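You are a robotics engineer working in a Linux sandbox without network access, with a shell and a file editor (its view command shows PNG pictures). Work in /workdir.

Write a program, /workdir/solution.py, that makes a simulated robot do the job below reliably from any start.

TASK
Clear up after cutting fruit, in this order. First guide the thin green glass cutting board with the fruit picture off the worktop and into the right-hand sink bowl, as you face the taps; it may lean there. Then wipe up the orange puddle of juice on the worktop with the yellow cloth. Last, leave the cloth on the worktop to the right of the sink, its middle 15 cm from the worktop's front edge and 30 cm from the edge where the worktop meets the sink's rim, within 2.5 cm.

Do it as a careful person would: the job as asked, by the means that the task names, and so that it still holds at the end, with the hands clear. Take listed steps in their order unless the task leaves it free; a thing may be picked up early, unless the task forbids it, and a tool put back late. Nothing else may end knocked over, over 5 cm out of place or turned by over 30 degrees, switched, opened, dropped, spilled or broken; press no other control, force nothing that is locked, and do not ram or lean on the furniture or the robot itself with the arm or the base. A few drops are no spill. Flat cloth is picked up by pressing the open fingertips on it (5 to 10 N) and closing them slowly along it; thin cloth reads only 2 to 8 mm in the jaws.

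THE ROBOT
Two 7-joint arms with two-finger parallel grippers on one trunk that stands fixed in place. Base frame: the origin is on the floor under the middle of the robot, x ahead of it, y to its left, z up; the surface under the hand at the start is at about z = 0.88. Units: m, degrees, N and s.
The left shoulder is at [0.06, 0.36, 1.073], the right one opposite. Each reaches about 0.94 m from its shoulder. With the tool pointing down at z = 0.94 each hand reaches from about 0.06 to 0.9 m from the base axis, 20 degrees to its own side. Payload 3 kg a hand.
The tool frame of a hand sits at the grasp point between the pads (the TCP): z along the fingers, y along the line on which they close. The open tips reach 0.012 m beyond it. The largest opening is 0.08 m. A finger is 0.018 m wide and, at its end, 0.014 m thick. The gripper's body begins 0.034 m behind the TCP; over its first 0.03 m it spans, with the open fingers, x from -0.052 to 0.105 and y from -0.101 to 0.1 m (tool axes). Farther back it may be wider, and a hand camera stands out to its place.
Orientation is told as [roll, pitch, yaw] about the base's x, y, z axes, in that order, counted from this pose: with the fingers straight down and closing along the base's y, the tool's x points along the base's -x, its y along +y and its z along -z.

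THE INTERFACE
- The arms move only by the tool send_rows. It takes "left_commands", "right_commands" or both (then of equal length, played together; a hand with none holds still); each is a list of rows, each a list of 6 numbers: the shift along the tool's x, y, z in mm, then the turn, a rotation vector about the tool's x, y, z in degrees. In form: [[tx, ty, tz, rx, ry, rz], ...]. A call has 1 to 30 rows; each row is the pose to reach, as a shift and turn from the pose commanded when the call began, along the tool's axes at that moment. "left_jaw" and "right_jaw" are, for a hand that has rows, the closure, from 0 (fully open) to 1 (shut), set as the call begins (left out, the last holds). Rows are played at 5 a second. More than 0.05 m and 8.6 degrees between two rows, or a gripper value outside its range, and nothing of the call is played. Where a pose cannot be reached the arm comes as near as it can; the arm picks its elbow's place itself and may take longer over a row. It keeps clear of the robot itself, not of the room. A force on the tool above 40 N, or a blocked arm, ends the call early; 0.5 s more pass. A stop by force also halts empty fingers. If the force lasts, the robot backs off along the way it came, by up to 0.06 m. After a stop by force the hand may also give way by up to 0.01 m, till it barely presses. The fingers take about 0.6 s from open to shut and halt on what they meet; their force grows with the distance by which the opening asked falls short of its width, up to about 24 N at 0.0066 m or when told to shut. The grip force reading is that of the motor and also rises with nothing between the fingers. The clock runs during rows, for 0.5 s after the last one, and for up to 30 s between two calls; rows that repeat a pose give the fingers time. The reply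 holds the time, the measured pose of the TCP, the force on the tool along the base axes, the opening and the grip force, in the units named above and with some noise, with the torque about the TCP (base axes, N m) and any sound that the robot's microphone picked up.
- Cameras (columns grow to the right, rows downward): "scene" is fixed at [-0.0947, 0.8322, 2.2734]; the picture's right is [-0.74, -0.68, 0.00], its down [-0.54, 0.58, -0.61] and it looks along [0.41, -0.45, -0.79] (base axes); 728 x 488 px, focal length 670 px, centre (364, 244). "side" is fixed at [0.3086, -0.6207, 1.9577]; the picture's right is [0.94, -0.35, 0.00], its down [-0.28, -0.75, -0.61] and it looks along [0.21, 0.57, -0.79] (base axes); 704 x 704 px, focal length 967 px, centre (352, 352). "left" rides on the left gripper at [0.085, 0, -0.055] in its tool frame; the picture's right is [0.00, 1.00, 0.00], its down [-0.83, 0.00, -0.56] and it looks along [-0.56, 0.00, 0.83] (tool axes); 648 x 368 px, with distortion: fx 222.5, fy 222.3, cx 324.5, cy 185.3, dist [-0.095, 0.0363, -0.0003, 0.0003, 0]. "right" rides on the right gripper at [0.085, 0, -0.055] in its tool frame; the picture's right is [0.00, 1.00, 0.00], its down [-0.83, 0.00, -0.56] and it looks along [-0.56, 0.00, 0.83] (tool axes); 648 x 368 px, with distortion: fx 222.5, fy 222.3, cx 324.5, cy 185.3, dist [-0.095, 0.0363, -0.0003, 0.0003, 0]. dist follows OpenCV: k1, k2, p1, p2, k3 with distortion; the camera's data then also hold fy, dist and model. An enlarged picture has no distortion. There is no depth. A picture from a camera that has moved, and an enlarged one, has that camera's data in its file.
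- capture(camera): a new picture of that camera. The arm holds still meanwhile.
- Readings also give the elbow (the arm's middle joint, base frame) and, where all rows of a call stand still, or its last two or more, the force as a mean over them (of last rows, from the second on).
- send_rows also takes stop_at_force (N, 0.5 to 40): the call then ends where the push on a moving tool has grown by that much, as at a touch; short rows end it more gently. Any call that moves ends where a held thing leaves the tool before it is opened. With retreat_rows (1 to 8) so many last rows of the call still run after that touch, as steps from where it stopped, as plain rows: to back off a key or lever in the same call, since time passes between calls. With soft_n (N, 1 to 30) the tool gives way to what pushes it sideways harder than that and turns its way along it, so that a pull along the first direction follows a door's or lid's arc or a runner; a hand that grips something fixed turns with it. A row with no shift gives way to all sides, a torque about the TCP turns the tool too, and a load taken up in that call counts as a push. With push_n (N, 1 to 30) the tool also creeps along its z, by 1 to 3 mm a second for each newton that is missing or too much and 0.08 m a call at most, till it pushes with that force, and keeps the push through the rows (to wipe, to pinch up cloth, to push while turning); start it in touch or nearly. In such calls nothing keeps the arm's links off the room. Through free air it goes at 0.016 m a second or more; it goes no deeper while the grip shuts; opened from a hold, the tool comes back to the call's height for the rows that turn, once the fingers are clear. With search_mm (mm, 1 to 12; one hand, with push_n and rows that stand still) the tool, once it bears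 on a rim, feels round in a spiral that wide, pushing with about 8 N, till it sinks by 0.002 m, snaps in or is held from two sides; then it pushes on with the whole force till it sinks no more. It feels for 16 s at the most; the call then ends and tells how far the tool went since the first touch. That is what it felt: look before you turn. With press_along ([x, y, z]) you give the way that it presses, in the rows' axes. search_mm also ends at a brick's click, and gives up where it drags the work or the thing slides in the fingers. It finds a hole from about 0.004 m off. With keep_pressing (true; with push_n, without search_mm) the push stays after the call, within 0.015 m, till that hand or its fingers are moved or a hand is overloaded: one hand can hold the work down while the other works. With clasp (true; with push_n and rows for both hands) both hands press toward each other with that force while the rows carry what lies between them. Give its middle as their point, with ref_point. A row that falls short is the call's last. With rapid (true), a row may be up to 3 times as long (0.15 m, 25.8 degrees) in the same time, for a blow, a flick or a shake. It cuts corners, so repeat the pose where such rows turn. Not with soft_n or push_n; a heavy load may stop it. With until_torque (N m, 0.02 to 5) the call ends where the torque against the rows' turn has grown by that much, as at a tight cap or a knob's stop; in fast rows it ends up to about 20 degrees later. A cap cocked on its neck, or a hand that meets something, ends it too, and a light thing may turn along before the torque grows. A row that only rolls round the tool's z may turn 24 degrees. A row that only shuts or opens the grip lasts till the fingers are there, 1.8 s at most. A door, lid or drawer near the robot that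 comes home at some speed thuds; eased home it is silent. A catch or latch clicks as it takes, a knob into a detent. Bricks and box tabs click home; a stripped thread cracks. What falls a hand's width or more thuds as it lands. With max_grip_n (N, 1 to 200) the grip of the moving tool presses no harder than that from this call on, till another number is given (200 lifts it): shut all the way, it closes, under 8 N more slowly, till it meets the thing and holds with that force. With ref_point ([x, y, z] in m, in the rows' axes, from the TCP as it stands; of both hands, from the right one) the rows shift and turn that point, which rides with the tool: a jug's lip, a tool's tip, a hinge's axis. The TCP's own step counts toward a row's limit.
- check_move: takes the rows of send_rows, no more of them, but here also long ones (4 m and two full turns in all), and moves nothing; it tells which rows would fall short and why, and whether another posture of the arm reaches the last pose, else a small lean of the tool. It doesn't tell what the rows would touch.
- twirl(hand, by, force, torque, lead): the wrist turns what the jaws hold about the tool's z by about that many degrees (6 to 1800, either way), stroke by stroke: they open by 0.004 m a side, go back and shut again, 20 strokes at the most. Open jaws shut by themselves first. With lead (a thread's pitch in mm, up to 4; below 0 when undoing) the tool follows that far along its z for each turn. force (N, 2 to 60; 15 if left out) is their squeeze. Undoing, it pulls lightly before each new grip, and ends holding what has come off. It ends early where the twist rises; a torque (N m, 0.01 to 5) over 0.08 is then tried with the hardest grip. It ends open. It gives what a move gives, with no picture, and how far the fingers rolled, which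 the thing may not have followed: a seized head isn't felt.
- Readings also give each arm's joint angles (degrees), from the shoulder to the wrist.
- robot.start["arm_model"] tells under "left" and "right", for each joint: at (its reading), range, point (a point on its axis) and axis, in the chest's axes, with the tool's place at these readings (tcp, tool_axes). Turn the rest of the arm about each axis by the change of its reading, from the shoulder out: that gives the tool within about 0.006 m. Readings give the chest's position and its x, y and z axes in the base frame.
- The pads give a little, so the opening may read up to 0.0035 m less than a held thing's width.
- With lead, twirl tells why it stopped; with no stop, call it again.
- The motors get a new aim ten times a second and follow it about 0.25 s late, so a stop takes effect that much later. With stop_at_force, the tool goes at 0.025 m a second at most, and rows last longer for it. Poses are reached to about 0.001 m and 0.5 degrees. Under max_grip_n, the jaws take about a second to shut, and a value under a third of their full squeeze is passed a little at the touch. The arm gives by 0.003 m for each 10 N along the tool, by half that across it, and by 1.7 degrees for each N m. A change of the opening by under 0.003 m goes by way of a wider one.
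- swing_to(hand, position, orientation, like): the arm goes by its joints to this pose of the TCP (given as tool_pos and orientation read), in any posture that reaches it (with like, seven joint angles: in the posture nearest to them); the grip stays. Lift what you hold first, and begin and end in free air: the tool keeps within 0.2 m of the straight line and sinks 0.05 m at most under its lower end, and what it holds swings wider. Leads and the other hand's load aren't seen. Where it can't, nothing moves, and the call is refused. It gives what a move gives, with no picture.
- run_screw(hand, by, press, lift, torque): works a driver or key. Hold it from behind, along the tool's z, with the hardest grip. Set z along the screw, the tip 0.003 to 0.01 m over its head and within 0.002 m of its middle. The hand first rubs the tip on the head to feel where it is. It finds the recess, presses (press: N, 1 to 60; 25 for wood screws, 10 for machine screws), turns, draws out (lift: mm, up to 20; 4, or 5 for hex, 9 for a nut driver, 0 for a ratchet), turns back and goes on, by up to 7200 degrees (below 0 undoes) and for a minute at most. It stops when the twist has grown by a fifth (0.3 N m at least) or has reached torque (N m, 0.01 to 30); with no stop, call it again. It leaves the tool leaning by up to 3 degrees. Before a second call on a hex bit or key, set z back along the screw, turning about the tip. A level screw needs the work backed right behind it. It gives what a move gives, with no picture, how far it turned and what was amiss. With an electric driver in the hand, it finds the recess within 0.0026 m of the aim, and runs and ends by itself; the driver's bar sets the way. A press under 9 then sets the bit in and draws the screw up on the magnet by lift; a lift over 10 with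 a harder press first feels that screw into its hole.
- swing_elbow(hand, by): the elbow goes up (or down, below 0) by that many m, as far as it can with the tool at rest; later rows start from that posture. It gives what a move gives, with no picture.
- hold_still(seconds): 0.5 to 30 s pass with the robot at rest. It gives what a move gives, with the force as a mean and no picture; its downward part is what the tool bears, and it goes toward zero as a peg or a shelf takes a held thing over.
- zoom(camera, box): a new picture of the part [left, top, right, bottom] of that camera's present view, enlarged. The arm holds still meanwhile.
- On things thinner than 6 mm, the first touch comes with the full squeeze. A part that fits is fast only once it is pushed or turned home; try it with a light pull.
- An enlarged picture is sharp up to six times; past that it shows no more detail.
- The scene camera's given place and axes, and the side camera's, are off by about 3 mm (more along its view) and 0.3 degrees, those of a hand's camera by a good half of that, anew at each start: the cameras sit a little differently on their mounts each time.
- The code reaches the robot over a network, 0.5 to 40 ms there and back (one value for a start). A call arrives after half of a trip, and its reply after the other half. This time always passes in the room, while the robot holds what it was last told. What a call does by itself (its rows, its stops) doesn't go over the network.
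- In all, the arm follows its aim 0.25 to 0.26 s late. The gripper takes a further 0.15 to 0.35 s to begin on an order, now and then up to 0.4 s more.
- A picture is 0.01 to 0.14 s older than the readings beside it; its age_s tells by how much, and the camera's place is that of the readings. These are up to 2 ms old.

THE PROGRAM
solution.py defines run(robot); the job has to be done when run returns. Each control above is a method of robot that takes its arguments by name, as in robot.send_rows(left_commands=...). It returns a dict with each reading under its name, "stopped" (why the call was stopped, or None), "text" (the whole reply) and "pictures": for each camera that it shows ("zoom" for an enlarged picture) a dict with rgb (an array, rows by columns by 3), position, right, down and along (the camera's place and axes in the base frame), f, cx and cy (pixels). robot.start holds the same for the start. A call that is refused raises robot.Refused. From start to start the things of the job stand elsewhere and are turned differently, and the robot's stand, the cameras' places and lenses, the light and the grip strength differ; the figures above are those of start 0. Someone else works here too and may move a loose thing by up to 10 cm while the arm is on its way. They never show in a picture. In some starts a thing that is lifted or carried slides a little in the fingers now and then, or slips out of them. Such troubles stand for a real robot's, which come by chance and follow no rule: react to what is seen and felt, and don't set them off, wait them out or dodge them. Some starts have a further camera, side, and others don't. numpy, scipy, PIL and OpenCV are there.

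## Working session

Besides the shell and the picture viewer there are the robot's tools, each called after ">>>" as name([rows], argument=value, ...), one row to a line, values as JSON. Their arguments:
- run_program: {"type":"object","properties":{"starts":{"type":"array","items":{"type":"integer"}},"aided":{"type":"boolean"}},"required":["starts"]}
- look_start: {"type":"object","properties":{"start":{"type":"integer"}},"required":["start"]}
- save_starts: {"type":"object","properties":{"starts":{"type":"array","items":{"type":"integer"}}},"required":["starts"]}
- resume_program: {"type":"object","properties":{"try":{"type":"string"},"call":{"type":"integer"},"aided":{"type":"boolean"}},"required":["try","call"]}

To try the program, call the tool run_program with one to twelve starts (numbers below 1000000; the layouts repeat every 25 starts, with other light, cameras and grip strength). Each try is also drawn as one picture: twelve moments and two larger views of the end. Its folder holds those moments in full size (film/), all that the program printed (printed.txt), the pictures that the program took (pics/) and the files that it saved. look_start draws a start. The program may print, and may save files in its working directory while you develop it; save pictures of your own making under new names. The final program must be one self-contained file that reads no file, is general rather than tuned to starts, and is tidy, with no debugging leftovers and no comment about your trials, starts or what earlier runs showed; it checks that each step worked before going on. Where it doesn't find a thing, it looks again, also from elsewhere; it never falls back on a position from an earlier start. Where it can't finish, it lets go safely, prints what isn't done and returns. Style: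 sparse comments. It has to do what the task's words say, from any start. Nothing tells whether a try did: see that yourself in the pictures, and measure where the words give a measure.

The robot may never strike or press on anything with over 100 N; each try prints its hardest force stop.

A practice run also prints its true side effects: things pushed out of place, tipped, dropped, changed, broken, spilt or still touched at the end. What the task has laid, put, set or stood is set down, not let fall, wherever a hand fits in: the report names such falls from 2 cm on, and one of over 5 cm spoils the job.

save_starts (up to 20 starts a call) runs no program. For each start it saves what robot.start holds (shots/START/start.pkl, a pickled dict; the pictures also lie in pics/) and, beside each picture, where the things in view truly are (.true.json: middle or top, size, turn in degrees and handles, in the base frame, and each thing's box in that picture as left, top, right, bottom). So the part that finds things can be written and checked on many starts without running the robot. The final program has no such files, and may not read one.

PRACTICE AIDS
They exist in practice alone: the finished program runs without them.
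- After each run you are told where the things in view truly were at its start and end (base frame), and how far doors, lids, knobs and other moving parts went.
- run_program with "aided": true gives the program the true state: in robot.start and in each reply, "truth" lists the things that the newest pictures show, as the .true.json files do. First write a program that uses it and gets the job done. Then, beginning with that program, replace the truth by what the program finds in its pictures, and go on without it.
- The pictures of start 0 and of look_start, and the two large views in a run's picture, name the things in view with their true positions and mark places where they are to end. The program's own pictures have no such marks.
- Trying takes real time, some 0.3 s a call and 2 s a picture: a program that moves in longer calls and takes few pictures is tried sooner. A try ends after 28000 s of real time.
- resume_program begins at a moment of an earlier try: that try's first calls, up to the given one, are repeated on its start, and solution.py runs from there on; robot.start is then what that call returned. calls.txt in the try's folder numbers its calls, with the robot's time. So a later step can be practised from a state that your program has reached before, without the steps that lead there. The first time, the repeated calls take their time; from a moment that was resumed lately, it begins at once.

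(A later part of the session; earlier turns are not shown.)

View /workdir/pics/o.png

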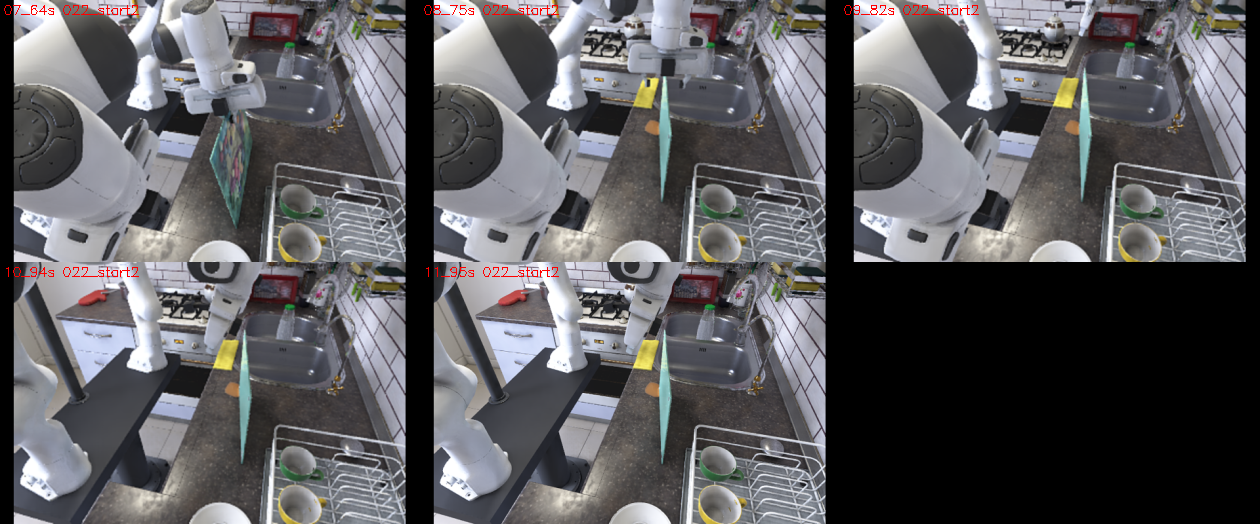

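```bash
cd /workdir; ls; cat build.sh; cat p_head.py p_see.py
```

```text
__pycache__
build.sh
data.py
dbg.py
e1.py
e10.py
e11.py
e12.py
e2.py
e3.py
e4.py
e5.py
e6.py
e7.py
e8.py
e9.py
k1.py
kin.py
lib0.py
mont.py
p_act.py
p_act_v1.py
p_head.py
p_see.py
pics
runs
shots
solution.py
start0
summ.py
t1.py
t10.py
t11.py
t12.py
t13.py
t2.py
t3.py
t4.py
t5.py
t6.py
t7.py
t8.py
t9.py
tl.py
tri.py
vis.py
x.py
x0.py
x1.py
#!/bin/bash
# build.sh [dbg [extra.py]]
cd /workdir
if [ "$1" = dbg ]; then (cat p_head.py; echo 'DBG = {}'; cat p_see.py p_act.py dbg.py $2) > solution.py
else cat p_head.py p_see.py p_act.py | grep -v 'DBG\[' > solution.py; fi
python3 -m py_compile solution.py
"""Put the glass board into the sink, wipe up the juice and lay the cloth down.

Places are told in the worktop's frame, which is measured first: x runs back from the front
edge, y runs left from the right-hand side of the sink's rim, and z is the base's own.
"""
from collections import namedtuple

import cv2
import numpy as np
from scipy.optimize import least_squares
from scipy.spatial.transform import Rotation

TOP = 0.88
CLOTH_GOAL = np.array([0.15, -0.30])

BOARD_LENGTH, BOARD_WIDTH, BOARD_THICKNESS = 0.349, 0.252, 0.004
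RIM_FRONT, RIM_RADIUS = 0.056, 0.205
BOWL_MIDDLE_X, BOWL_FRONT, BOWL_BACK = 0.302, 0.095, 0.505
BOWL_RIGHT, BOWL_LEFT, BOWL_FLOOR = 0.045, 0.38, TOP - 0.151

OVERHANG, GRIP_DEPTH = 0.058, 0.028
GRIP_RANGE = (-0.32, -0.20)
HANG = BOARD_WIDTH - GRIP_DEPTH
CARRY = TOP + HANG + 0.022
FOOT_Y = 0.322
STRIP_X = 0.034

DOWN = np.diag([-1.0, 1.0, -1.0])

Thing = namedtuple("Thing", "middle yaw length width points", defaults=[None])


class Trouble(Exception):
    pass


def turn(axis, degrees):
    return Rotation.from_euler(axis, degrees, degrees=True).as_matrix()


def facing(roll=0.0, pitch=0.0, yaw=0.0):
    return turn("xyz", [roll, pitch, yaw]) @ DOWN


def heading(degrees):
    return np.array([np.cos(np.radians(degrees)), np.sin(np.radians(degrees))])


def at(xy, z):
    return np.array([xy[0], xy[1], z])


def white_balance(picture):
    """Gains that turn the picture's median colour grey, as worktop, steel and tiles nearly are."""
    rgb = picture["rgb"].reshape(-1, 3) + 8.0
    cast = np.median(rgb / rgb[:, 1:2], 0)
    return (cast.max() / cast).astype(np.float32)


class Frame:
    def __init__(self):
        self.origin, self.axes = np.zeros(3), np.eye(3)

    def shift(self, x, y, yaw=0.0):
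        self.origin = self.origin + self.axes @ [x, y, 0.0]
        self.axes = self.axes @ turn("z", yaw)


class TopView:
    """A hand camera's picture, laid out on a level plane; rows run along x, columns along y."""

    STEP = 0.0015

    def __init__(self, picture, balance, frame, z):
        eye = frame.axes.T @ (np.array(picture["position"]) - frame.origin)
        self.xs = eye[0] + np.arange(-0.25, 0.50, self.STEP)
        self.ys = eye[1] + np.arange(-0.50, 0.50, self.STEP)
        self.x, self.y = np.meshgrid(self.xs, self.ys, indexing="ij")
        rays = (np.dstack([self.x, self.y, np.full_like(self.x, z)]) - eye) @ frame.axes.T
        depth = np.maximum(rays @ picture["along"], 1e-3)
        a, b = rays @ picture["right"] / depth, rays @ picture["down"] / depth
        r2 = np.minimum(a * a + b * b, 10.0)
        k1, k2, p1, p2, k3 = np.zeros(5) if picture.get("dist") is None else picture["dist"]
        gain = 1 + k1 * r2 + k2 * r2 ** 2 + k3 * r2 ** 3
        u = picture["cx"] + picture["f"] * (a * gain + 2 * p1 * a * b + p2 * (r2 + 2 * a * a)) - 0.5
        v = picture["cy"] + picture.get("fy", picture["f"]) * (b * gain + p1 * (r2 + 2 * b * b) + 2 * p2 * a * b) - 0.5
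        image = np.ascontiguousarray(picture["rgb"])
        fingers = (b > 0.75) | ((b > 0.24) & (np.abs(a) > 0.26))
        self.valid = (r2 < 3.0) & ~fingers & (u > 1) & (v > 1) & (u < image.shape[1] - 2) & (v < image.shape[0] - 2)
        rgb = cv2.remap(image, u.astype(np.float32), v.astype(np.float32), cv2.INTER_LINEAR)
        rgb = cv2.GaussianBlur(np.minimum(rgb.astype(np.float32) * balance / 255, 1.0), (0, 0), 0.8)
        self.log = np.log(rgb + 0.03)
        self.hue, self.saturation, self.value = cv2.split(cv2.cvtColor(rgb, cv2.COLOR_RGB2HSV))

    def sample(self, layer, x, y):
        layer = np.where(self.valid, layer, np.nan).astype(np.float32)
        x, y = np.broadcast_arrays(x, y)
        return cv2.remap(layer, ((y - self.ys[0]) / self.STEP).astype(np.float32),
                         ((x - self.xs[0]) / self.STEP).astype(np.float32), cv2.INTER_LINEAR,
                         borderMode=cv2.BORDER_CONSTANT, borderValue=float("nan"))

    def coloured(self, hues, saturation, value):
        return (self.valid & (self.hue >= hues[0]) & (self.hue < hues[1])
                & (self.saturation > saturation) & (self.value > value))

    def points(self, mask):
        return np.column_stack([self.x[mask], self.y[mask]])

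    def whole(self, mask):
        inner = cv2.erode(self.valid.astype(np.uint8), np.ones((5, 5), np.uint8), borderValue=0)
        return not (mask & (inner == 0)).any()


def morph(mask, operation, size):
    width = int(size / TopView.STEP) | 1
    disc = cv2.getStructuringElement(cv2.MORPH_ELLIPSE, (width, width))
    return cv2.morphologyEx(mask.astype(np.uint8), operation, disc) > 0


def blobs(mask, least_area):
    count, labels, stats, _ = cv2.connectedComponentsWithStats(mask.astype(np.uint8))
    areas = stats[:, cv2.CC_STAT_AREA] * TopView.STEP ** 2
    return [labels == i for i in sorted(range(1, count), key=lambda i: -areas[i]) if areas[i] >= least_area]


def filled(mask):
    hull = cv2.convexHull(cv2.findNonZero(mask.astype(np.uint8)))
    return cv2.fillConvexPoly(np.zeros(mask.shape, np.uint8), hull, 1) > 0


def mean_of_seen(values, axis, least=1):
    seen = np.isfinite(values)
    return np.where(seen, values, 0.0).sum(axis) / np.maximum(seen.sum(axis), least)


def find_front_edge(view):
    """The long straight boundary with the dark worktop behind it, as (x at y = 0, yaw)."""
    light = view.log.mean(2)
    step = np.abs(np.roll(view.log, 2, 0) - np.roll(view.log, -2, 0)).max(2)
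    step = np.minimum(step / 0.45, 1.0) * morph(view.valid, cv2.MORPH_ERODE, 0.009)
    dark = (light < np.percentile(light[view.valid], 40) + 0.35) & (view.saturation < 0.35)
    dark_behind = cv2.blur(np.roll(dark, -12, 0).astype(np.float32), (1, 15))
    middle, across = view.ys.mean(), np.arange(-0.42, 0.42, 0.004)
    xs, lines = view.xs[view.xs < view.xs[0] + 0.42], []
    for slope in np.arange(-0.45, 0.45, 0.01):
        x, y = xs[:, None] + slope * across, middle + across
        score = mean_of_seen(view.sample(step, x, y), 1, 135) * (0.3 + mean_of_seen(view.sample(dark_behind, x, y), 1, 135))
        lines.append((score.max(), xs[score.argmax()], slope))
    score, x, slope = max(lines)
    DBG['front'] = score
    if score < 0.65:
        return None

    # The rounded edge carries highlights, so the outline is the first change met from the room's side.
    inward = np.arange(-0.014, 0.008, 0.0005)
    profile = view.sample(light, x + slope * across + inward[:, None], middle + across)
    change = np.nan_to_num(np.abs(profile - profile[:6].mean(0)))
    met = change > np.maximum(0.4 * change.max(0), 0.15)
    along, outline = across[met.any(0)], inward[met.argmax(0)][met.any(0)]
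    _, shift, lean = max((np.exp(-((outline - shift - lean * along) / 0.0015) ** 2).sum(), shift, lean)
                         for shift in inward for lean in np.arange(-0.04, 0.04, 0.001))
    slope += lean
    return x + shift - slope * middle - 0.003, -np.degrees(np.arctan(slope))


def find_rim(view):
    """The y at which the brown worktop meets the brighter, bluer steel of the rim."""
    x = np.arange(0.13, 0.42, 0.003)[:, None]
    bend = np.maximum(RIM_FRONT + RIM_RADIUS - x, 0.0)
    y = view.ys + RIM_RADIUS - np.sqrt(RIM_RADIUS ** 2 - bend ** 2)
    plain = np.where(view.saturation < 0.35, 1.0, np.nan)

    def rise(layer, width):
        strip = view.sample(layer * plain, x, y)
        seen = np.isfinite(strip).astype(np.float32)
        total, share = (cv2.blur(v, (width, 1)) for v in (np.nan_to_num(strip), seen))
        band = np.where(share > 0.7, total / np.maximum(share, 0.7), np.nan)
        return np.roll(band, -(width // 2 + 1), 1) - np.roll(band, width // 2 + 1, 1)

    light, blue = view.log.mean(2), view.log[..., 2] - view.log[..., 0]
    brighter = mean_of_seen(np.clip(rise(light, 7), -0.4, 0.4), 0, 40)
    bluer = mean_of_seen(np.clip(rise(blue, 25), -0.15, 0.15), 0, 40)
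    score = np.maximum(brighter, 0.0) * np.maximum(bluer, 0.0) * (np.abs(view.ys - view.ys.mean()) < 0.25)
    near = np.abs(view.ys - view.ys[score.argmax()]) < 0.01
    sharp = mean_of_seen(rise(light, 3), 0, 40)
    DBG['rim'] = score.max(), score[np.abs(view.ys - view.ys[score.argmax()]) > 0.02].max()
    return view.ys[near][sharp[near].argmax()] if score.max() > 0.008 else None


def rectangle(points):
    """Middle, length, width and yaw of the box round the points; yaw 0 has the length along y."""
    middle, (across, along), yaw = cv2.minAreaRect(points.astype(np.float32))
    if across > along:
        across, along, yaw = along, across, yaw + 90
    return np.array(middle, float), along, across, (yaw + 90) % 180 - 90


def green_of(view):
    """The largest green patch off the bowl, with the pieces that glare or the fruit picture part from it."""
    green = morph(morph(view.coloured((80, 210), 0.15, 0.3), cv2.MORPH_OPEN, 0.004), cv2.MORPH_CLOSE, 0.012)
    parts = blobs(green & ~over_bowl(view.x, view.y, 0.03), 2e-4)
    if not parts or parts[0].sum() * view.STEP ** 2 < 0.006:
        return None
    patch = parts[0]
    for part in parts[1:]:
        _, length, width, _ = rectangle(view.points(patch | part))
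        if length < BOARD_LENGTH + 0.006 and width < BOARD_WIDTH + 0.006:
            patch = patch | part
    return patch


def green_outline(view):
    patch = green_of(view)
    if patch is None:
        return np.zeros((0, 2))
    contours = cv2.findContours(patch.astype(np.uint8), cv2.RETR_EXTERNAL, cv2.CHAIN_APPROX_NONE)[0]
    columns, rows = np.vstack(contours)[:, 0].T
    outer = ~morph(filled(patch), cv2.MORPH_ERODE, 0.02)[rows, columns]
    return np.column_stack([view.xs[rows], view.ys[columns]])[outer]


def sides_seen(outline, board, tolerance):
    """The share of each side of the board that the outline follows: long sides in the first row."""
    local = (outline - board.middle) @ turn("z", board.yaw)[:2, :2]
    half = np.array([board.width, board.length]) / 2
    on_board = (np.abs(local) < half + tolerance).all(1)
    return np.array([[(on_board & (np.abs(local[:, axis] - sign * half[axis]) < tolerance)).sum()
                      * TopView.STEP / (2 * half[1 - axis]) for sign in (-1, 1)] for axis in (0, 1)])


def find_board(view):
    """The board, if it lies flat with three of its sides in view."""
    outline = green_outline(view)
    if not len(outline):
        return None
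    half = np.array([BOARD_WIDTH, BOARD_LENGTH]) / 2

    def misfit(fit):
        return (np.abs((outline - fit[:2]) @ turn("z", fit[2])[:2, :2]) - half * fit[3]).max(1)

    middle, _, _, yaw = rectangle(outline)
    fit = [*middle, yaw, 1.0]
    for scale in (0.01, 0.002):
        fit = least_squares(misfit, fit, loss="cauchy", f_scale=scale, x_scale=[1, 1, 300, 6]).x
    board = Thing(fit[:2], fit[2], BOARD_LENGTH * fit[3], BOARD_WIDTH * fit[3])
    DBG['board'] = np.round(sides_seen(outline, board, 0.004).ravel(), 2), round(fit[3], 3)
    return board if abs(fit[3] - 1) < 0.04 and (sides_seen(outline, board, 0.004) > 0.3).sum() >= 3 else None


def board_unmoved(view, board):
    return sides_seen(green_outline(view), board, 0.011).max(1).min() > 0.3


def cloth_of(view):
    yellow = morph(view.coloured((41, 72), 0.42, 0.25), cv2.MORPH_OPEN, 0.004)
    parts = blobs(morph(yellow, cv2.MORPH_CLOSE, 0.012), 0.005)
    return parts[0] if parts else None


def find_cloth(view):
    mask = cloth_of(view)
    if mask is None or not view.whole(mask):
        return None
    points = view.points(mask)
    _, length, width, yaw = rectangle(points)
    return Thing(points.mean(0), yaw, length, width, points)


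def cloth_unmoved(view, cloth):
    rows, columns = np.round((cloth.points - [view.xs[0], view.ys[0]]) / view.STEP).astype(int).T
    expected = np.zeros_like(view.valid)
    expected[rows.clip(0, len(view.xs) - 1), columns.clip(0, len(view.ys) - 1)] = True
    expected = morph(expected, cv2.MORPH_CLOSE, 0.004)
    yellow = view.coloured((30, 75), 0.3, 0.12) & morph(expected, cv2.MORPH_DILATE, 0.06)
    DBG['held'] = (yellow & expected).sum() / max((yellow | expected & view.valid).sum(), 1)
    return (yellow & expected).sum() > 0.68 * (yellow | expected & view.valid).sum()


def over_bowl(x, y, margin=0.0):
    """Whether places lie over the bowl's opening, whose right-hand corners are round."""
    radius = 0.13
    dx = np.maximum(np.maximum(BOWL_FRONT + radius - x, x - BOWL_BACK + radius), 0.0)
    dy = np.maximum(BOWL_RIGHT + radius - y, 0.0)
    return (np.hypot(dx, dy) < radius + margin) & (y < BOWL_LEFT + margin)


def green_in_bowl(view):
    green = morph(view.coloured((80, 210), 0.22, 0.12), cv2.MORPH_OPEN, 0.008)
    DBG['inbowl'] = (green & over_bowl(view.x, view.y)).sum() * view.STEP ** 2
    return (green & over_bowl(view.x, view.y)).sum() * view.STEP ** 2 > 0.008


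def find_juice(view):
    """Places of the largest orange patch on the open worktop, or None."""
    orange = view.coloured((12, 41), 0.33, 0.22) & (view.x > 0.008) & (view.x < 0.42) & (view.y > -0.5)
    orange &= ~over_bowl(view.x, view.y, 0.025) & (view.y < 0.15) & ~((view.x > 0.26) & (view.y < -0.3))
    for cover in (cloth_of(view), green_of(view)):
        if cover is not None:
            orange &= ~morph(filled(cover), cv2.MORPH_DILATE, 0.012)
    parts = blobs(morph(morph(orange, cv2.MORPH_OPEN, 0.004), cv2.MORPH_CLOSE, 0.03), 4e-5)
    return view.points(parts[0]) if parts else None
```

```bash
cd /workdir; cat p_act.py
```

```text
def edge_grip(yaw, tilt):
    """The left tool's axes on the board's near side, with the board tipped up by tilt."""
    return turn("z", yaw) @ turn("y", tilt - 90) @ facing(yaw=-90)


def slant(angle):
    """The way up along a board that leans to the right by that angle."""
    return np.array([0.0, -np.sin(np.radians(angle)), np.cos(np.radians(angle))])


class Arm:
    def __init__(self, job, side):
        self.job, self.side, self.trail = job, side, []
        self.balance = white_balance(job.readings["pictures"][side])

    def reading(self, name):
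        return self.job.readings[f"{self.side}_{name}"]

    @property
    def position(self):
        return self.job.frame.axes.T @ (np.array(self.reading("tool_pos")) - self.job.frame.origin)

    @property
    def rotation(self):
        return self.job.frame.axes.T @ facing(*self.reading("orientation"))

    def line(self, position, rotation=None, step=0.03, degrees=6.0):
        start, start_rotation = self.position, self.rotation
        shift = np.asarray(position, float) - start
        twist = np.zeros(3) if rotation is None else Rotation.from_matrix(start_rotation.T @ rotation).as_rotvec()
        count = int(np.ceil(max(np.linalg.norm(shift) / step, np.degrees(np.linalg.norm(twist)) / degrees, 1)))
        return [(start + shift * k / count, start_rotation @ Rotation.from_rotvec(twist * k / count).as_matrix())
                for k in range(1, count + 1)]

    def play(self, poses, jaw=None, **options):
        """Go through the poses; False if the move was stopped."""
        if jaw is not None:
            options[f"{self.side}_jaw"] = jaw
        for first in range(0, len(poses), 30):
            origin, axes, batch = self.position, self.rotation, poses[first:first + 30]
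            options[f"{self.side}_commands"] = [
                np.r_[axes.T @ (p - origin) * 1000, Rotation.from_matrix(axes.T @ r).as_rotvec(degrees=True)].tolist()
                for p, r in batch]
            stopped = self.job.call("send_rows", **options)["stopped"]
            self.trail += batch[:1 + int(np.argmin([np.linalg.norm(p - self.position) for p, _ in batch]))]
            if stopped:
                return False
        return True

    def follow(self, poses, jaw=None):
        if not self.play(poses, jaw):
            raise Trouble(f"the {self.side} arm was stopped on its way")
        if np.linalg.norm(self.position - poses[-1][0]) > 0.02:
            raise Trouble(f"the {self.side} arm fell short of its aim")

    def go(self, position, rotation=None, step=0.03, degrees=6.0, jaw=None):
        self.follow(self.line(position, rotation, step, degrees), jaw)

    def retrace(self):
        way = self.trail[::-1]
        self.follow(self.line(*way[0]) + way[1:])

    def feel(self, position, force, step=0.004):
        """Move till something is touched; False if nothing is."""
        return not self.play(self.line(position, step=step), stop_at_force=force)

    def stay(self, rows, jaw=None, **options):
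        return self.play([(self.position, self.rotation)] * rows, jaw, **options)

    def rise(self, height):
        if self.position[2] < height - 0.01:
            self.play(self.line(at(self.position, height)))

    def let_go(self):
        """Open, draw the fingers out along their length and rise."""
        self.stay(6, jaw=0.0)
        if self.position[2] < TOP + 0.24:
            self.play(self.line(self.position - 0.06 * self.rotation[:, 2], step=0.01))
        self.rise(TOP + 0.16)

    def view(self, z=TOP):
        picture = self.job.call("capture", camera=self.side)["pictures"][self.side]
        return TopView(picture, self.balance, self.job.frame, z)

    def hover(self, spot):
        self.rise(TOP + 0.1)
        self.go([np.clip(spot[0] + 0.04, -0.02, 0.15), spot[1], TOP + 0.28], facing(pitch=18), jaw=0.0)

    def look_at(self, spot, z=TOP):
        self.hover(spot)
        return self.view(z)

    def press(self, spot, yaw, force):
        """Set the open fingertips down on the spot."""
        self.rise(TOP + 0.08)
        self.go(at(spot, TOP + 0.08), facing(yaw=yaw), jaw=0.0)
        self.go(at(spot, TOP + 0.04), facing(yaw=yaw))
        if not self.feel(at(spot, TOP - 0.005), 3.0):
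            raise Trouble("the fingertips met nothing where the worktop should be")
        self.stay(3, push_n=force)

    def slide(self, spot, force, step=0.01):
        return self.play(self.line(at(spot, self.position[2]), facing(), step, 2.0), push_n=force)


class Job:
    def __init__(self, robot):
        self.robot, self.readings, self.frame = robot, dict(robot.start), Frame()
        self.left, self.right = Arm(self, "left"), Arm(self, "right")
        self.board_spots, self.cloth_spots = [], []

    def call(self, name, **arguments):
        try:
            reply = getattr(self.robot, name)(**arguments)
        except self.robot.Refused as refusal:
            raise Trouble(f"a move was refused: {refusal}") from None
        self.readings.update(reply)
        return reply

    def park(self, arm):
        arm.rise(TOP + 0.15)
        if arm is self.left:
            arm.go([0.09, 0.22, TOP + 0.28], facing(pitch=18))
        else:
            arm.go([0.03, -0.62, TOP + 0.26], facing(roll=25, pitch=10))

    def arm_for(self, *spots):
        """The arm on the side of the spots, with the other one out of its way."""
        on_left = (self.frame.origin + self.frame.axes @ at(np.mean(spots, 0), TOP))[1] > 0.0
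        arm, other = (self.left, self.right) if on_left else (self.right, self.left)
        if min(abs(other.position[1] - spot[1]) for spot in spots) < 0.36 or other.position[2] < TOP + 0.2:
            self.park(other)
        return arm

    def survey(self):
        """Measure the worktop's frame from its front edge and the sink's rim."""
        arm = self.left
        arm.go(at(arm.position - [0.03, 0.0, 0.0], TOP + 0.27), facing(pitch=18), jaw=0.0)
        for back in (0.0, 0.08, 0.08, -0.24):
            if back:
                arm.go(arm.position - [back, 0.0, 0.0])
            edge = find_front_edge(arm.view())
            if edge:
                break
        else:
            raise Trouble("the worktop's front edge was not found")
        self.frame.shift(edge[0], 0.0, edge[1])
        self.right.hover([0.08, min(self.right.position[1], arm.position[1] - 0.48)])
        spots = [arm.position[1] + side for side in (-0.14, -0.24, -0.04, 0.08, -0.34)]
        for _ in range(8):
            if not spots:
                break
            y = spots.pop(0)
            view = arm.look_at([0.10, y])
            edge = find_front_edge(view)
            if edge is None:
                continue
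            self.frame.shift(edge[0], 0.0, edge[1])
            rim = find_rim(arm.view())
            if rim is None:
                continue
            if abs(y - rim - 0.03) < 0.025 and abs(edge[0]) < 0.03 and abs(edge[1]) < 3:
                self.frame.shift(0.0, rim)
                return
            spots.insert(0, rim + 0.03)
        raise Trouble("the sink's rim was not found")

    def search(self, finder, mask_of, spots, z):
        """Look from one spot after another, and again from right above what shows in part."""
        spots = [np.asarray(spot, float) for spot in spots]
        for _ in range(len(spots) + 2):
            if not spots:
                break
            spot = spots.pop(0)
            view = self.arm_for(spot).look_at(spot, z)
            thing, mask = finder(view), mask_of(view)
            if thing is not None and abs(thing.middle[1] - spot[1]) < 0.15:
                return thing
            if mask is not None:
                seen = view.points(filled(mask)).mean(0)
                if np.linalg.norm(seen - spot) > 0.02 and abs(seen[1]) < 0.5:
                    spots.insert(0, seen)
        return None

    def locate_board(self):
        spots = self.board_spots + [(0.1, -0.3), (0.03, -0.2), (0.03, -0.42), (0.1, -0.05)]
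        board = self.search(find_board, green_of, spots, TOP + BOARD_THICKNESS)
        if board is None:
            raise Trouble("the board was not found lying on the worktop")
        self.board_spots = [board.middle]
        return board

    def locate_cloth(self):
        spots = self.cloth_spots + [(0.08, 0.2), (0.1, -0.05), (0.1, -0.3), (0.03, 0.35)]
        cloth = self.search(find_cloth, cloth_of, spots, TOP + 0.003)
        if cloth is None:
            raise Trouble("the cloth was not found")
        self.cloth_spots = [cloth.middle]
        return cloth

    def locate_juice(self, spots):
        for spot in spots:
            juice = find_juice(self.arm_for(spot).look_at(spot))
            if juice is not None:
                return juice
        return None

    def pull_board(self, board, target):
        """Slide the board's middle to the target; a skew board is drawn by the end that lies farther back."""
        arm, off_middle = self.right, np.array([0.03, np.clip(-0.005 * board.yaw, -0.09, 0.09)])
        self.left.hover([0.08, board.middle[1] + off_middle[1] + 0.37])
        arm.press(board.middle + turn("z", board.yaw)[:2, :2] @ off_middle, board.yaw, 10.0)
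        if board_unmoved(self.left.view(TOP + BOARD_THICKNESS), board):
            arm.slide(target + off_middle, 10.0, step=0.008)
            self.board_spots = [target]
        arm.rise(TOP + 0.1)

    def holds_board(self):
        return 0.002 < self.left.reading("finger_gap") < 0.009

    def grip_board(self, board):
        """Take the overhanging side between the left fingers; False if it has gone elsewhere."""
        arm, inward, level = self.left, heading(board.yaw), edge_grip(board.yaw, 0)
        side = board.middle - inward * BOARD_WIDTH / 2
        self.park(self.right)
        arm.go([-0.02, -0.02, TOP + 0.22], facing(yaw=-90))
        arm.go(at(side - inward * 0.04, TOP + 0.12), level, jaw=0.4)
        if not board_unmoved(self.right.view(TOP + BOARD_THICKNESS), board):
            return False
        if arm.feel(at(side - inward * 0.04, TOP + 0.002), 4.0, step=0.005):
            return False
        arm.go(at(side - inward * 0.025, TOP + 0.002), level, step=0.01)
        arm.feel(at(side + inward * GRIP_DEPTH, TOP + 0.002), 5.0, step=0.005)
        arm.stay(6, jaw=1.0)
        arm.trail = [(arm.position, arm.rotation)]
        return (self.holds_board() and (arm.position[:2] - side) @ inward > GRIP_DEPTH - 0.012
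                and board_unmoved(self.right.view(TOP + BOARD_THICKNESS), board))

    def stand_board_up(self, board):
        """Tip the board up about its far side, till it hangs just over the worktop."""
        arm, inward = self.left, heading(board.yaw)
        foot = arm.position[:2] + inward * HANG
        angles = np.radians(np.arange(3, 76, 3))
        arm.follow([(at(foot - inward * HANG * np.cos(a), TOP + 0.002 + (HANG + 0.002) * np.sin(a)),
                     edge_grip(board.yaw, np.degrees(a))) for a in angles])
        arm.go(at(arm.position + [0.005, 0.02, 0.0], CARRY), edge_grip(board.yaw, 90), step=0.005, degrees=2.0)

    def carry_board(self):
        """Pass between the rack and the two taps, and go down into the bowl."""
        for x, y, z, yaw in ((0.17, -0.15, CARRY, -70), (0.19, 0.08, CARRY, 0), (0.20, 0.137, CARRY, 15),
                             (BOWL_MIDDLE_X - 0.004, 0.165, CARRY, 15), (BOWL_MIDDLE_X, 0.17, TOP + 0.15, 15),
                             (BOWL_MIDDLE_X, 0.175, TOP + 0.12, 0)):
            if not self.holds_board():
                raise Trouble("the board slipped out of the fingers")
            self.left.go([x, y, z], facing(yaw=yaw), step=0.015, degrees=3.0)

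    def set_foot_down(self):
        """Stand the board on the bowl's floor and push its foot to the left wall; gives the foot's place."""
        arm = self.left
        arm.go(at(arm.position, BOWL_FLOOR + 0.025 + HANG * slant(20)[2]), facing(roll=20), step=0.005, degrees=2.0)
        if not arm.feel(at(arm.position, BOWL_FLOOR + (HANG - 0.015) * slant(20)[2]), 3.0, step=0.003):
            raise Trouble("the board did not meet the bowl's floor")
        hang = (arm.position[2] - BOWL_FLOOR) / slant(20)[2]
        if hang > BOARD_WIDTH + 0.01:
            raise Trouble("the board caught on the bowl's side")
        foot = arm.position - hang * slant(20)
        arm.follow([(foot + [0.0, (a - 20) * 0.003, 0.0] + hang * slant(a), facing(roll=a)) for a in range(22, 33, 2)])
        for _ in range(5):
            before = arm.position
            arm.feel(before + [0.0, np.clip(FOOT_Y - (before - hang * slant(31))[1], 0.0, 0.02), 0.0], 6.0)
            if (arm.position - before)[1] < 0.003:
                break
        return arm.position - hang * slant(31)

    def lean_board(self, foot):
        """Open the jaws and ease the board's top down on the lower finger till it rests."""
        for angle, roll, gap, depth in ((32, 32, 0.02, 0.024), (35, 30, 0.05, 0.023), (39, 24, 0.08, 0.020),
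                                        (44, 17, 0.08, 0.016), (48, 10, 0.08, 0.013), (52, 4, 0.08, 0.011),
                                        (56, 0, 0.08, 0.008), (59, 0, 0.08, 0.0)):
            rotation = facing(roll=roll)
            position = foot + BOARD_WIDTH * slant(angle) + rotation @ [0.0, gap / 2 - 0.002, depth]
            position[2] = max(position[2], TOP - 0.018)
            self.left.go(position, rotation, step=0.003, degrees=1.2, jaw=1 - gap / 0.08)

    def take_board_over(self, board):
        """From the grip to the bowl; where that fails, a board still held goes back the way it came."""
        try:
            self.stand_board_up(board)
            self.carry_board()
            self.lean_board(self.set_foot_down())
        except Trouble as trouble:
            print(f"Trying again: {trouble}.")
            if self.holds_board():
                self.left.retrace()

    def leave_board(self):
        arm = self.left
        arm.let_go()
        if arm.position[0] < 0.0:
            arm.go([-0.02, -0.02, TOP + 0.22], facing(yaw=-90))
        else:
            arm.go([0.16, min(arm.position[1], 0.15), max(arm.position[2], TOP + 0.2)])
        self.park(arm)

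    def board_in_bowl(self):
        for spot in ((0.11, 0.18), (0.05, 0.26)):
            view = self.left.look_at(spot, TOP - 0.05)
            if green_in_bowl(view) and green_of(view) is None:
                return True
        return False

    def put_board_in_sink(self):
        for _ in range(10):
            board = self.locate_board()
            target = np.array([BOARD_WIDTH / 2 - OVERHANG, np.clip(board.middle[1], *GRIP_RANGE)])
            if (np.abs(board.middle - target) > [0.009, 0.015]).any() or abs(board.yaw) > 10:
                self.pull_board(board, target)
                continue
            self.clear_bowl()
            gripped = self.grip_board(board)
            if gripped:
                self.take_board_over(board)
            self.leave_board()
            if gripped and self.board_in_bowl():
                return
        raise Trouble("the board could not be brought to the bowl")

    def hold_cloth(self, cloth, spot, end):
        """Press on the cloth; the arm that does, or None if the cloth has gone elsewhere."""
        arm = self.arm_for(spot, end)
        arm.press(spot, cloth.yaw, 7.0)
        if cloth_unmoved(arm.view(TOP + 0.003), cloth):
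            return arm
        arm.rise(TOP + 0.1)
        return None

    def move_cloth(self, cloth, target):
        """Slide the cloth's middle to the target; lengthwise it is drawn by its end, so that it stays flat."""
        along = heading(cloth.yaw + 90)
        lengthwise = (target - cloth.middle) @ along
        reach = np.sign(lengthwise) * max(cloth.length / 2 - 0.068, 0.0) if abs(lengthwise) > 0.02 else 0.0
        arm = self.hold_cloth(cloth, cloth.middle + reach * along, target + [0.0, reach])
        if arm:
            arm.slide(target + [0.0, reach], 7.0)
            arm.rise(TOP + 0.1)
            self.cloth_spots = [target]

    def clear_bowl(self):
        """Draw the cloth off the bowl's opening, where it would catch the board."""
        for _ in range(4):
            cloth = self.locate_cloth()
            if over_bowl(*cloth.points.T, -0.005).mean() < 0.005:
                return
            self.move_cloth(cloth, np.array([STRIP_X, cloth.middle[1]]))

    def wipe(self, juice):
        """Bring the cloth alongside the juice and rub it to and fro across."""
        near, far, lane = juice[:, 0].min(), juice[:, 0].max(), juice[:, 1].mean()
        alongside = np.array([max(STRIP_X, near - 0.056), min(lane, -0.10)])
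        for _ in range(6):
            cloth = self.locate_cloth()
            if abs(cloth.middle[1] - alongside[1]) > 0.03:
                self.move_cloth(cloth, alongside)
                continue
            spot = cloth.middle + np.clip(lane - cloth.middle[1], -0.05, 0.05) * heading(cloth.yaw + 90)
            arm = self.hold_cloth(cloth, spot, spot)
            if arm:
                for x in (far + 0.02, near - 0.02, far + 0.02, CLOTH_GOAL[0]):
                    if not arm.slide([np.clip(x, STRIP_X, 0.3), spot[1]], 8.0):
                        break
                arm.rise(TOP + 0.1)
                self.cloth_spots = [np.array([CLOTH_GOAL[0], cloth.middle[1]])]
                return
        raise Trouble("the cloth could not be brought to the juice")

    def wipe_up(self):
        spots = [(0.11, -0.06), (0.11, -0.28)]
        juice = self.locate_juice(spots + [(0.02, -0.14), (0.02, 0.04)])
        if juice is None:
            raise Trouble("the juice was not found")
        for _ in range(4):
            self.wipe(juice)
            self.lay_cloth_down()
            juice = self.locate_juice(spots)
            if juice is None:
                return
        raise Trouble("some juice is left")

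    def lay_cloth_down(self):
        for allowed in (0.009, 0.009, 0.009, 0.012, 0.015, 0.02, 0.02):
            cloth = self.locate_cloth()
            if np.linalg.norm(cloth.middle - CLOTH_GOAL) < allowed:
                return
            self.move_cloth(cloth, CLOTH_GOAL)
        raise Trouble("the cloth would not settle at its place")

    def withdraw(self):
        for arm in (self.left, self.right):
            try:
                if arm is self.left and self.holds_board() and arm.position[2] > TOP + 0.01:
                    raise Trouble("the board could not be laid back and would fall if let go")
                arm.let_go()
            except Trouble as trouble:
                print(f"The {arm.side} hand is not clear: {trouble}.")


def run(robot):
    job = Job(robot)
    steps = [("measuring the worktop", job.survey), ("putting the board in the bowl", job.put_board_in_sink),
             ("wiping up the juice", job.wipe_up), ("laying the cloth at its place", job.lay_cloth_down)]
    for number, (_, step) in enumerate(steps):
        try:
            step()
        except Trouble as trouble:
            job.withdraw()
            print(f"Stopped: {trouble}. Not done: {', '.join(name for name, _ in steps[number:])}.")
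            return
    print("Done: the board is in the bowl, the juice is wiped up and the cloth lies at its place.")
```

```bash
cd /workdir; cat x0.py x1.py dbg.py; cat tl.py; cat t11.py; ls runs | tail -30
```

```text
_TP={0: [0.597, 0.338, 1.133], 1: [0.506, 0.323, 1.138], 2: [0.581, 0.316, 1.091], 3: [0.502, 0.359, 1.125], 4: [0.571, 0.321, 1.076], 5: [0.57, 0.354, 1.164], 6: [0.551, 0.304, 1.069], 7: [0.528, 0.296, 1.068], 8: [0.48, 0.297, 1.064], 9: [0.493, 0.257, 1.103], 10: [0.485, 0.283, 1.119], 11: [0.621, 0.303, 1.078], 12: [0.501, 0.29, 1.145], 13: [0.487, 0.334, 1.13], 14: [0.506, 0.276, 1.097], 15: [0.464, 0.231, 1.074], 16: [0.573, 0.397, 1.12], 17: [0.499, 0.345, 1.142], 18: [0.608, 0.274, 1.11], 19: [0.54, 0.358, 1.109], 20: [0.564, 0.326, 1.163], 21: [0.551, 0.35, 1.101], 22: [0.485, 0.221, 1.139], 23: [0.494, 0.237, 1.079], 24: [0.522, 0.361, 1.129]}

def _start(robot): return min(_TP, key=lambda s: np.linalg.norm(np.array(_TP[s]) - robot.start['left_tool_pos']))
def _drag(job, arm, a, ya, b, yb, force):
    job.park(job.left if arm is job.right else job.right)
    arm.press(np.array(a), ya, force)
    arm.play(arm.line(at(b, arm.position[2]), facing(yaw=yb), 0.008, 1.5), push_n=force)
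    arm.rise(TOP + 0.15)
def _once(name, before):
    orig = getattr(Job, name); n = [0]
    def h(self, *a, **k):
        n[0] += 1
        if n[0] == 1:
            _p('=== STAGED before', name); before(self, *a); _p('=== END STAGED')
        return orig(self, *a, **k)
    setattr(Job, name, h)
_run = run
def _skew(j, *a):
    _drag(j, j.right, (0.135, -0.42), 0, (0.075, -0.40), -15, 10)
    _drag(j, j.right, (0.10, -0.30), -15, (0.10, -0.235), -20, 10)
def _slid(j, *a):
    L = j.left
    L.feel(L.position - [0, 0, 0.03], 3.0); L.stay(4, jaw=0.85); L.go(L.position + [0, 0, 0.014], step=0.003); L.stay(6, jaw=1.0); L.go(at(L.position, CARRY), step=0.005)
def _slip1(j, *a):
    j.left.go([0.17, -0.22, CARRY], facing(yaw=-80), step=0.015, degrees=3.0)
    j.left.stay(1, jaw=0.9); j.left.go(j.left.position + [-0.004, 0, 0.04]); j.left.stay(5, jaw=1.0)
def _slip2(j, *a):
    j.left.stay(1, jaw=0.9); j.left.stay(5, jaw=1.0); raise Trouble('staged slip')
def run(robot):
    s = _start(robot); print('case', s)
    if s == 0: _once('pull_board', _skew)
    if s == 1: _once('carry_board', _slid)
    if s == 2: _once('carry_board', _slip1)
    if s == 3: _once('set_foot_down', _slip2)
    _run(robot)


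import sys as _sys
_T = open('trace.txt', 'w', buffering=1)
def _p(*a): print(*a, file=_T)
_call = Job.call
_N = [0]
def _traced(self, name, **kw):
    r = _call(self, name, **kw)
    _N[0] += 1
    f, who = _sys._getframe(1), []
    while f and f.f_code.co_name != 'run':
        if f.f_code.co_name not in ('play', 'follow', 'view', '<listcomp>'):
            who.append(f.f_code.co_name)
        f = f.f_back
    who = '<'.join(who[:3])
    if DBG:
        _p('      ', {k: (np.round(v, 4).tolist() if not isinstance(v, tuple) or np.isscalar(v[0]) else v) for k, v in DBG.items()}); DBG.clear()
    if name == 'capture':
        _p(_N[0], 'pic', kw['camera'], who)
    else:
        a = self.left if 'left_commands' in kw or kw.get('hand') == 'left' else self.right
        e = [l[:130] for l in r['text'].split('\n') if not l.startswith(('left_', 'right_', 'chest', 't:', 'stops so far')) and 'joints allow' not in l and 'as much as was asked' not in l]
        _p(_N[0], '%.0f' % r['t'], a.side[0], who, np.round(a.position, 4).tolist(), np.round(Rotation.from_matrix(a.rotation @ DOWN).as_euler('xyz', degrees=True), 1).tolist(),
              np.round(self.frame.axes.T @ np.array(a.reading('ft_force')), 1).tolist(), a.reading('torque'), a.reading('finger_gap'), a.reading('grasp_force'), 'STOP' if r['stopped'] else '', *e)
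    return r
Job.call = _traced
def _show(name):
    g = globals()[name]
    def h(*a, **k):
        r = g(*a, **k)
        t = r
        if isinstance(r, Thing): t = (np.round(r.middle, 4).tolist(), round(float(r.yaw), 1), round(r.length, 3), round(r.width, 3))
        elif isinstance(r, np.ndarray) and r.ndim == 2: t = (len(r), np.round(r.min(0), 3).tolist(), np.round(r.max(0), 3).tolist())
        elif isinstance(r, tuple): t = np.round(r, 4).tolist()
        _p('    ', name, t, dict(DBG) or ''); DBG.clear()
        return r
    globals()[name] = h
for _n in ('find_front_edge', 'find_rim', 'find_board', 'find_cloth', 'find_juice', 'board_unmoved', 'cloth_unmoved', 'green_in_bowl'):
    _show(_n)
_survey = Job.survey
def _sv(self):
    _survey(self); _p('FRAME', np.round(self.frame.origin, 4), round(np.degrees(np.arctan2(self.frame.axes[1, 0], self.frame.axes[0, 0])), 2))
Job.survey = _sv
DBG={}
exec(open('p_head.py').read()+open('p_see.py').read())
from data import *
import re,sys,time,os
def shots(run,who):
    L=open(run+'/trace.txt').read().split('\n'); out=[]; n={'left':0,'right':0}
    fr=Frame()
    for l in L:
        if l.startswith('FRAME'):
            v=[float(x) for x in re.findall(r'-?\d+\.?\d*(?:e-?\d+)?',l)]; fr.shift(v[0],v[1],v[3])
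        m=re.match(r'(\d+) pic (\w+) (\S+)',l)
        if m:
            n[m[2]]+=1
            if re.search(who,m[3]): out.append((int(m[1]),m[3],sorted(glob.glob(f'{run}/pics/*_{m[2]}.png'))[n[m[2]]]))
    return fr,out
def V(f,fr,z=TOP):
    d,b=os.path.split(f)
    return TopView(load(f),white_balance(load(d+'/000_'+b.split('_')[1])),fr,z)
def show(v,m=None):
    rgb=cv2.cvtColor(cv2.merge([v.hue,v.saturation,v.value]),cv2.COLOR_HSV2BGR)*255
    rgb[~v.valid]*=0.3
    im=rgb.clip(0,255).astype('u1')
    if m is not None:
        cv2.drawContours(im,cv2.findContours(m.astype('u1'),cv2.RETR_LIST,cv2.CHAIN_APPROX_NONE)[0],-1,(0,0,255),1)
    return im[::-1,::-1][20:470,80:590]
def sheet(ims,cols,w=320):
    ims=[cv2.resize(i,(w,int(w*450/510)),interpolation=cv2.INTER_AREA) for i in ims]
    while len(ims)%cols: ims.append(ims[0]*0)
    cv2.imwrite('pics/o.png',np.vstack([np.hstack(ims[i:i+cols]) for i in range(0,len(ims),cols)]))
exec(open('tl.py').read())
def one(run):
    s=int(run.split('start')[1]); O=off(s)+[.48,.17]
    fr,o=shots(run,'.')
    tf=Frame(); tf.shift(*O)
    out=[run[5:]]
    sv=[f for n,w,f in o if 'survey' in w]
    e0=find_front_edge(V(sv[0],Frame())); s0=DBG['front']
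    v=V(sv[-1],tf); e=find_front_edge(v); r=find_rim(v)
    out.append('edge %.2f %.2f %+.1f %+.1f rim %+.1f %.3f/%.3f'%(s0,DBG['front'],e[0]*1e3,e[1],r*1e3,*DBG['rim']))
    b=[(find_board(V(f,fr,.884)),DBG['board']) for n,w,f in o if 'locate_board' in w][:2]
    out.append('board '+' '.join('%s %.2f %.3f'%('ok' if x else 'NO',np.sort(d[0])[1],d[1]) for x,d in b))
    for n,w,f in [x for x in o if 'board_in_bowl' in x[1]][:1]:
        v=V(f,fr,.83); green_in_bowl(v); out.append('bowl %.3f %s'%(DBG['inbowl'],green_of(v) is None))
    for n,w,f in [x for x in o if 'locate_cloth' in x[1]][:1]:
        v=V(f,fr,.83); green_in_bowl(v); out.append('empty %.3f'%DBG['inbowl'])
    out.append('juice '+' '.join(str(0 if j is None else len(j)) for j in [find_juice(V(f,fr)) for n,w,f in o if 'locate_juice' in w]))
    return ' | '.join(out)
from multiprocessing import Pool
if __name__=='__main__':
    with Pool(6) as p:
        for l in p.imap(one,sorted(sum([glob.glob(a) for a in sys.argv[1:]],[]))): print(l)
018_start34
018_start35
018_start36
018_start37
018_start38
018_start39
018_start40
018_start41
018_start42
018_start50
018_start51
019_start35
019_start39
019_start42
019_start43
019_start44
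019_start45
019_start46
019_start47
019_start48
019_start49
020_start0
020_start1
020_start2
020_start3
020_start4
022_start0
022_start1
022_start2
022_start3
```

```bash
cd /workdir; ./build.sh; wc solution.py; grep -n "DBG\|open(" solution.py; cp solution.py sol_v2_clean.py; python3 -m pyflakes solution.py 2>/dev/null
```

```text
  716  3680 32214 solution.py
```

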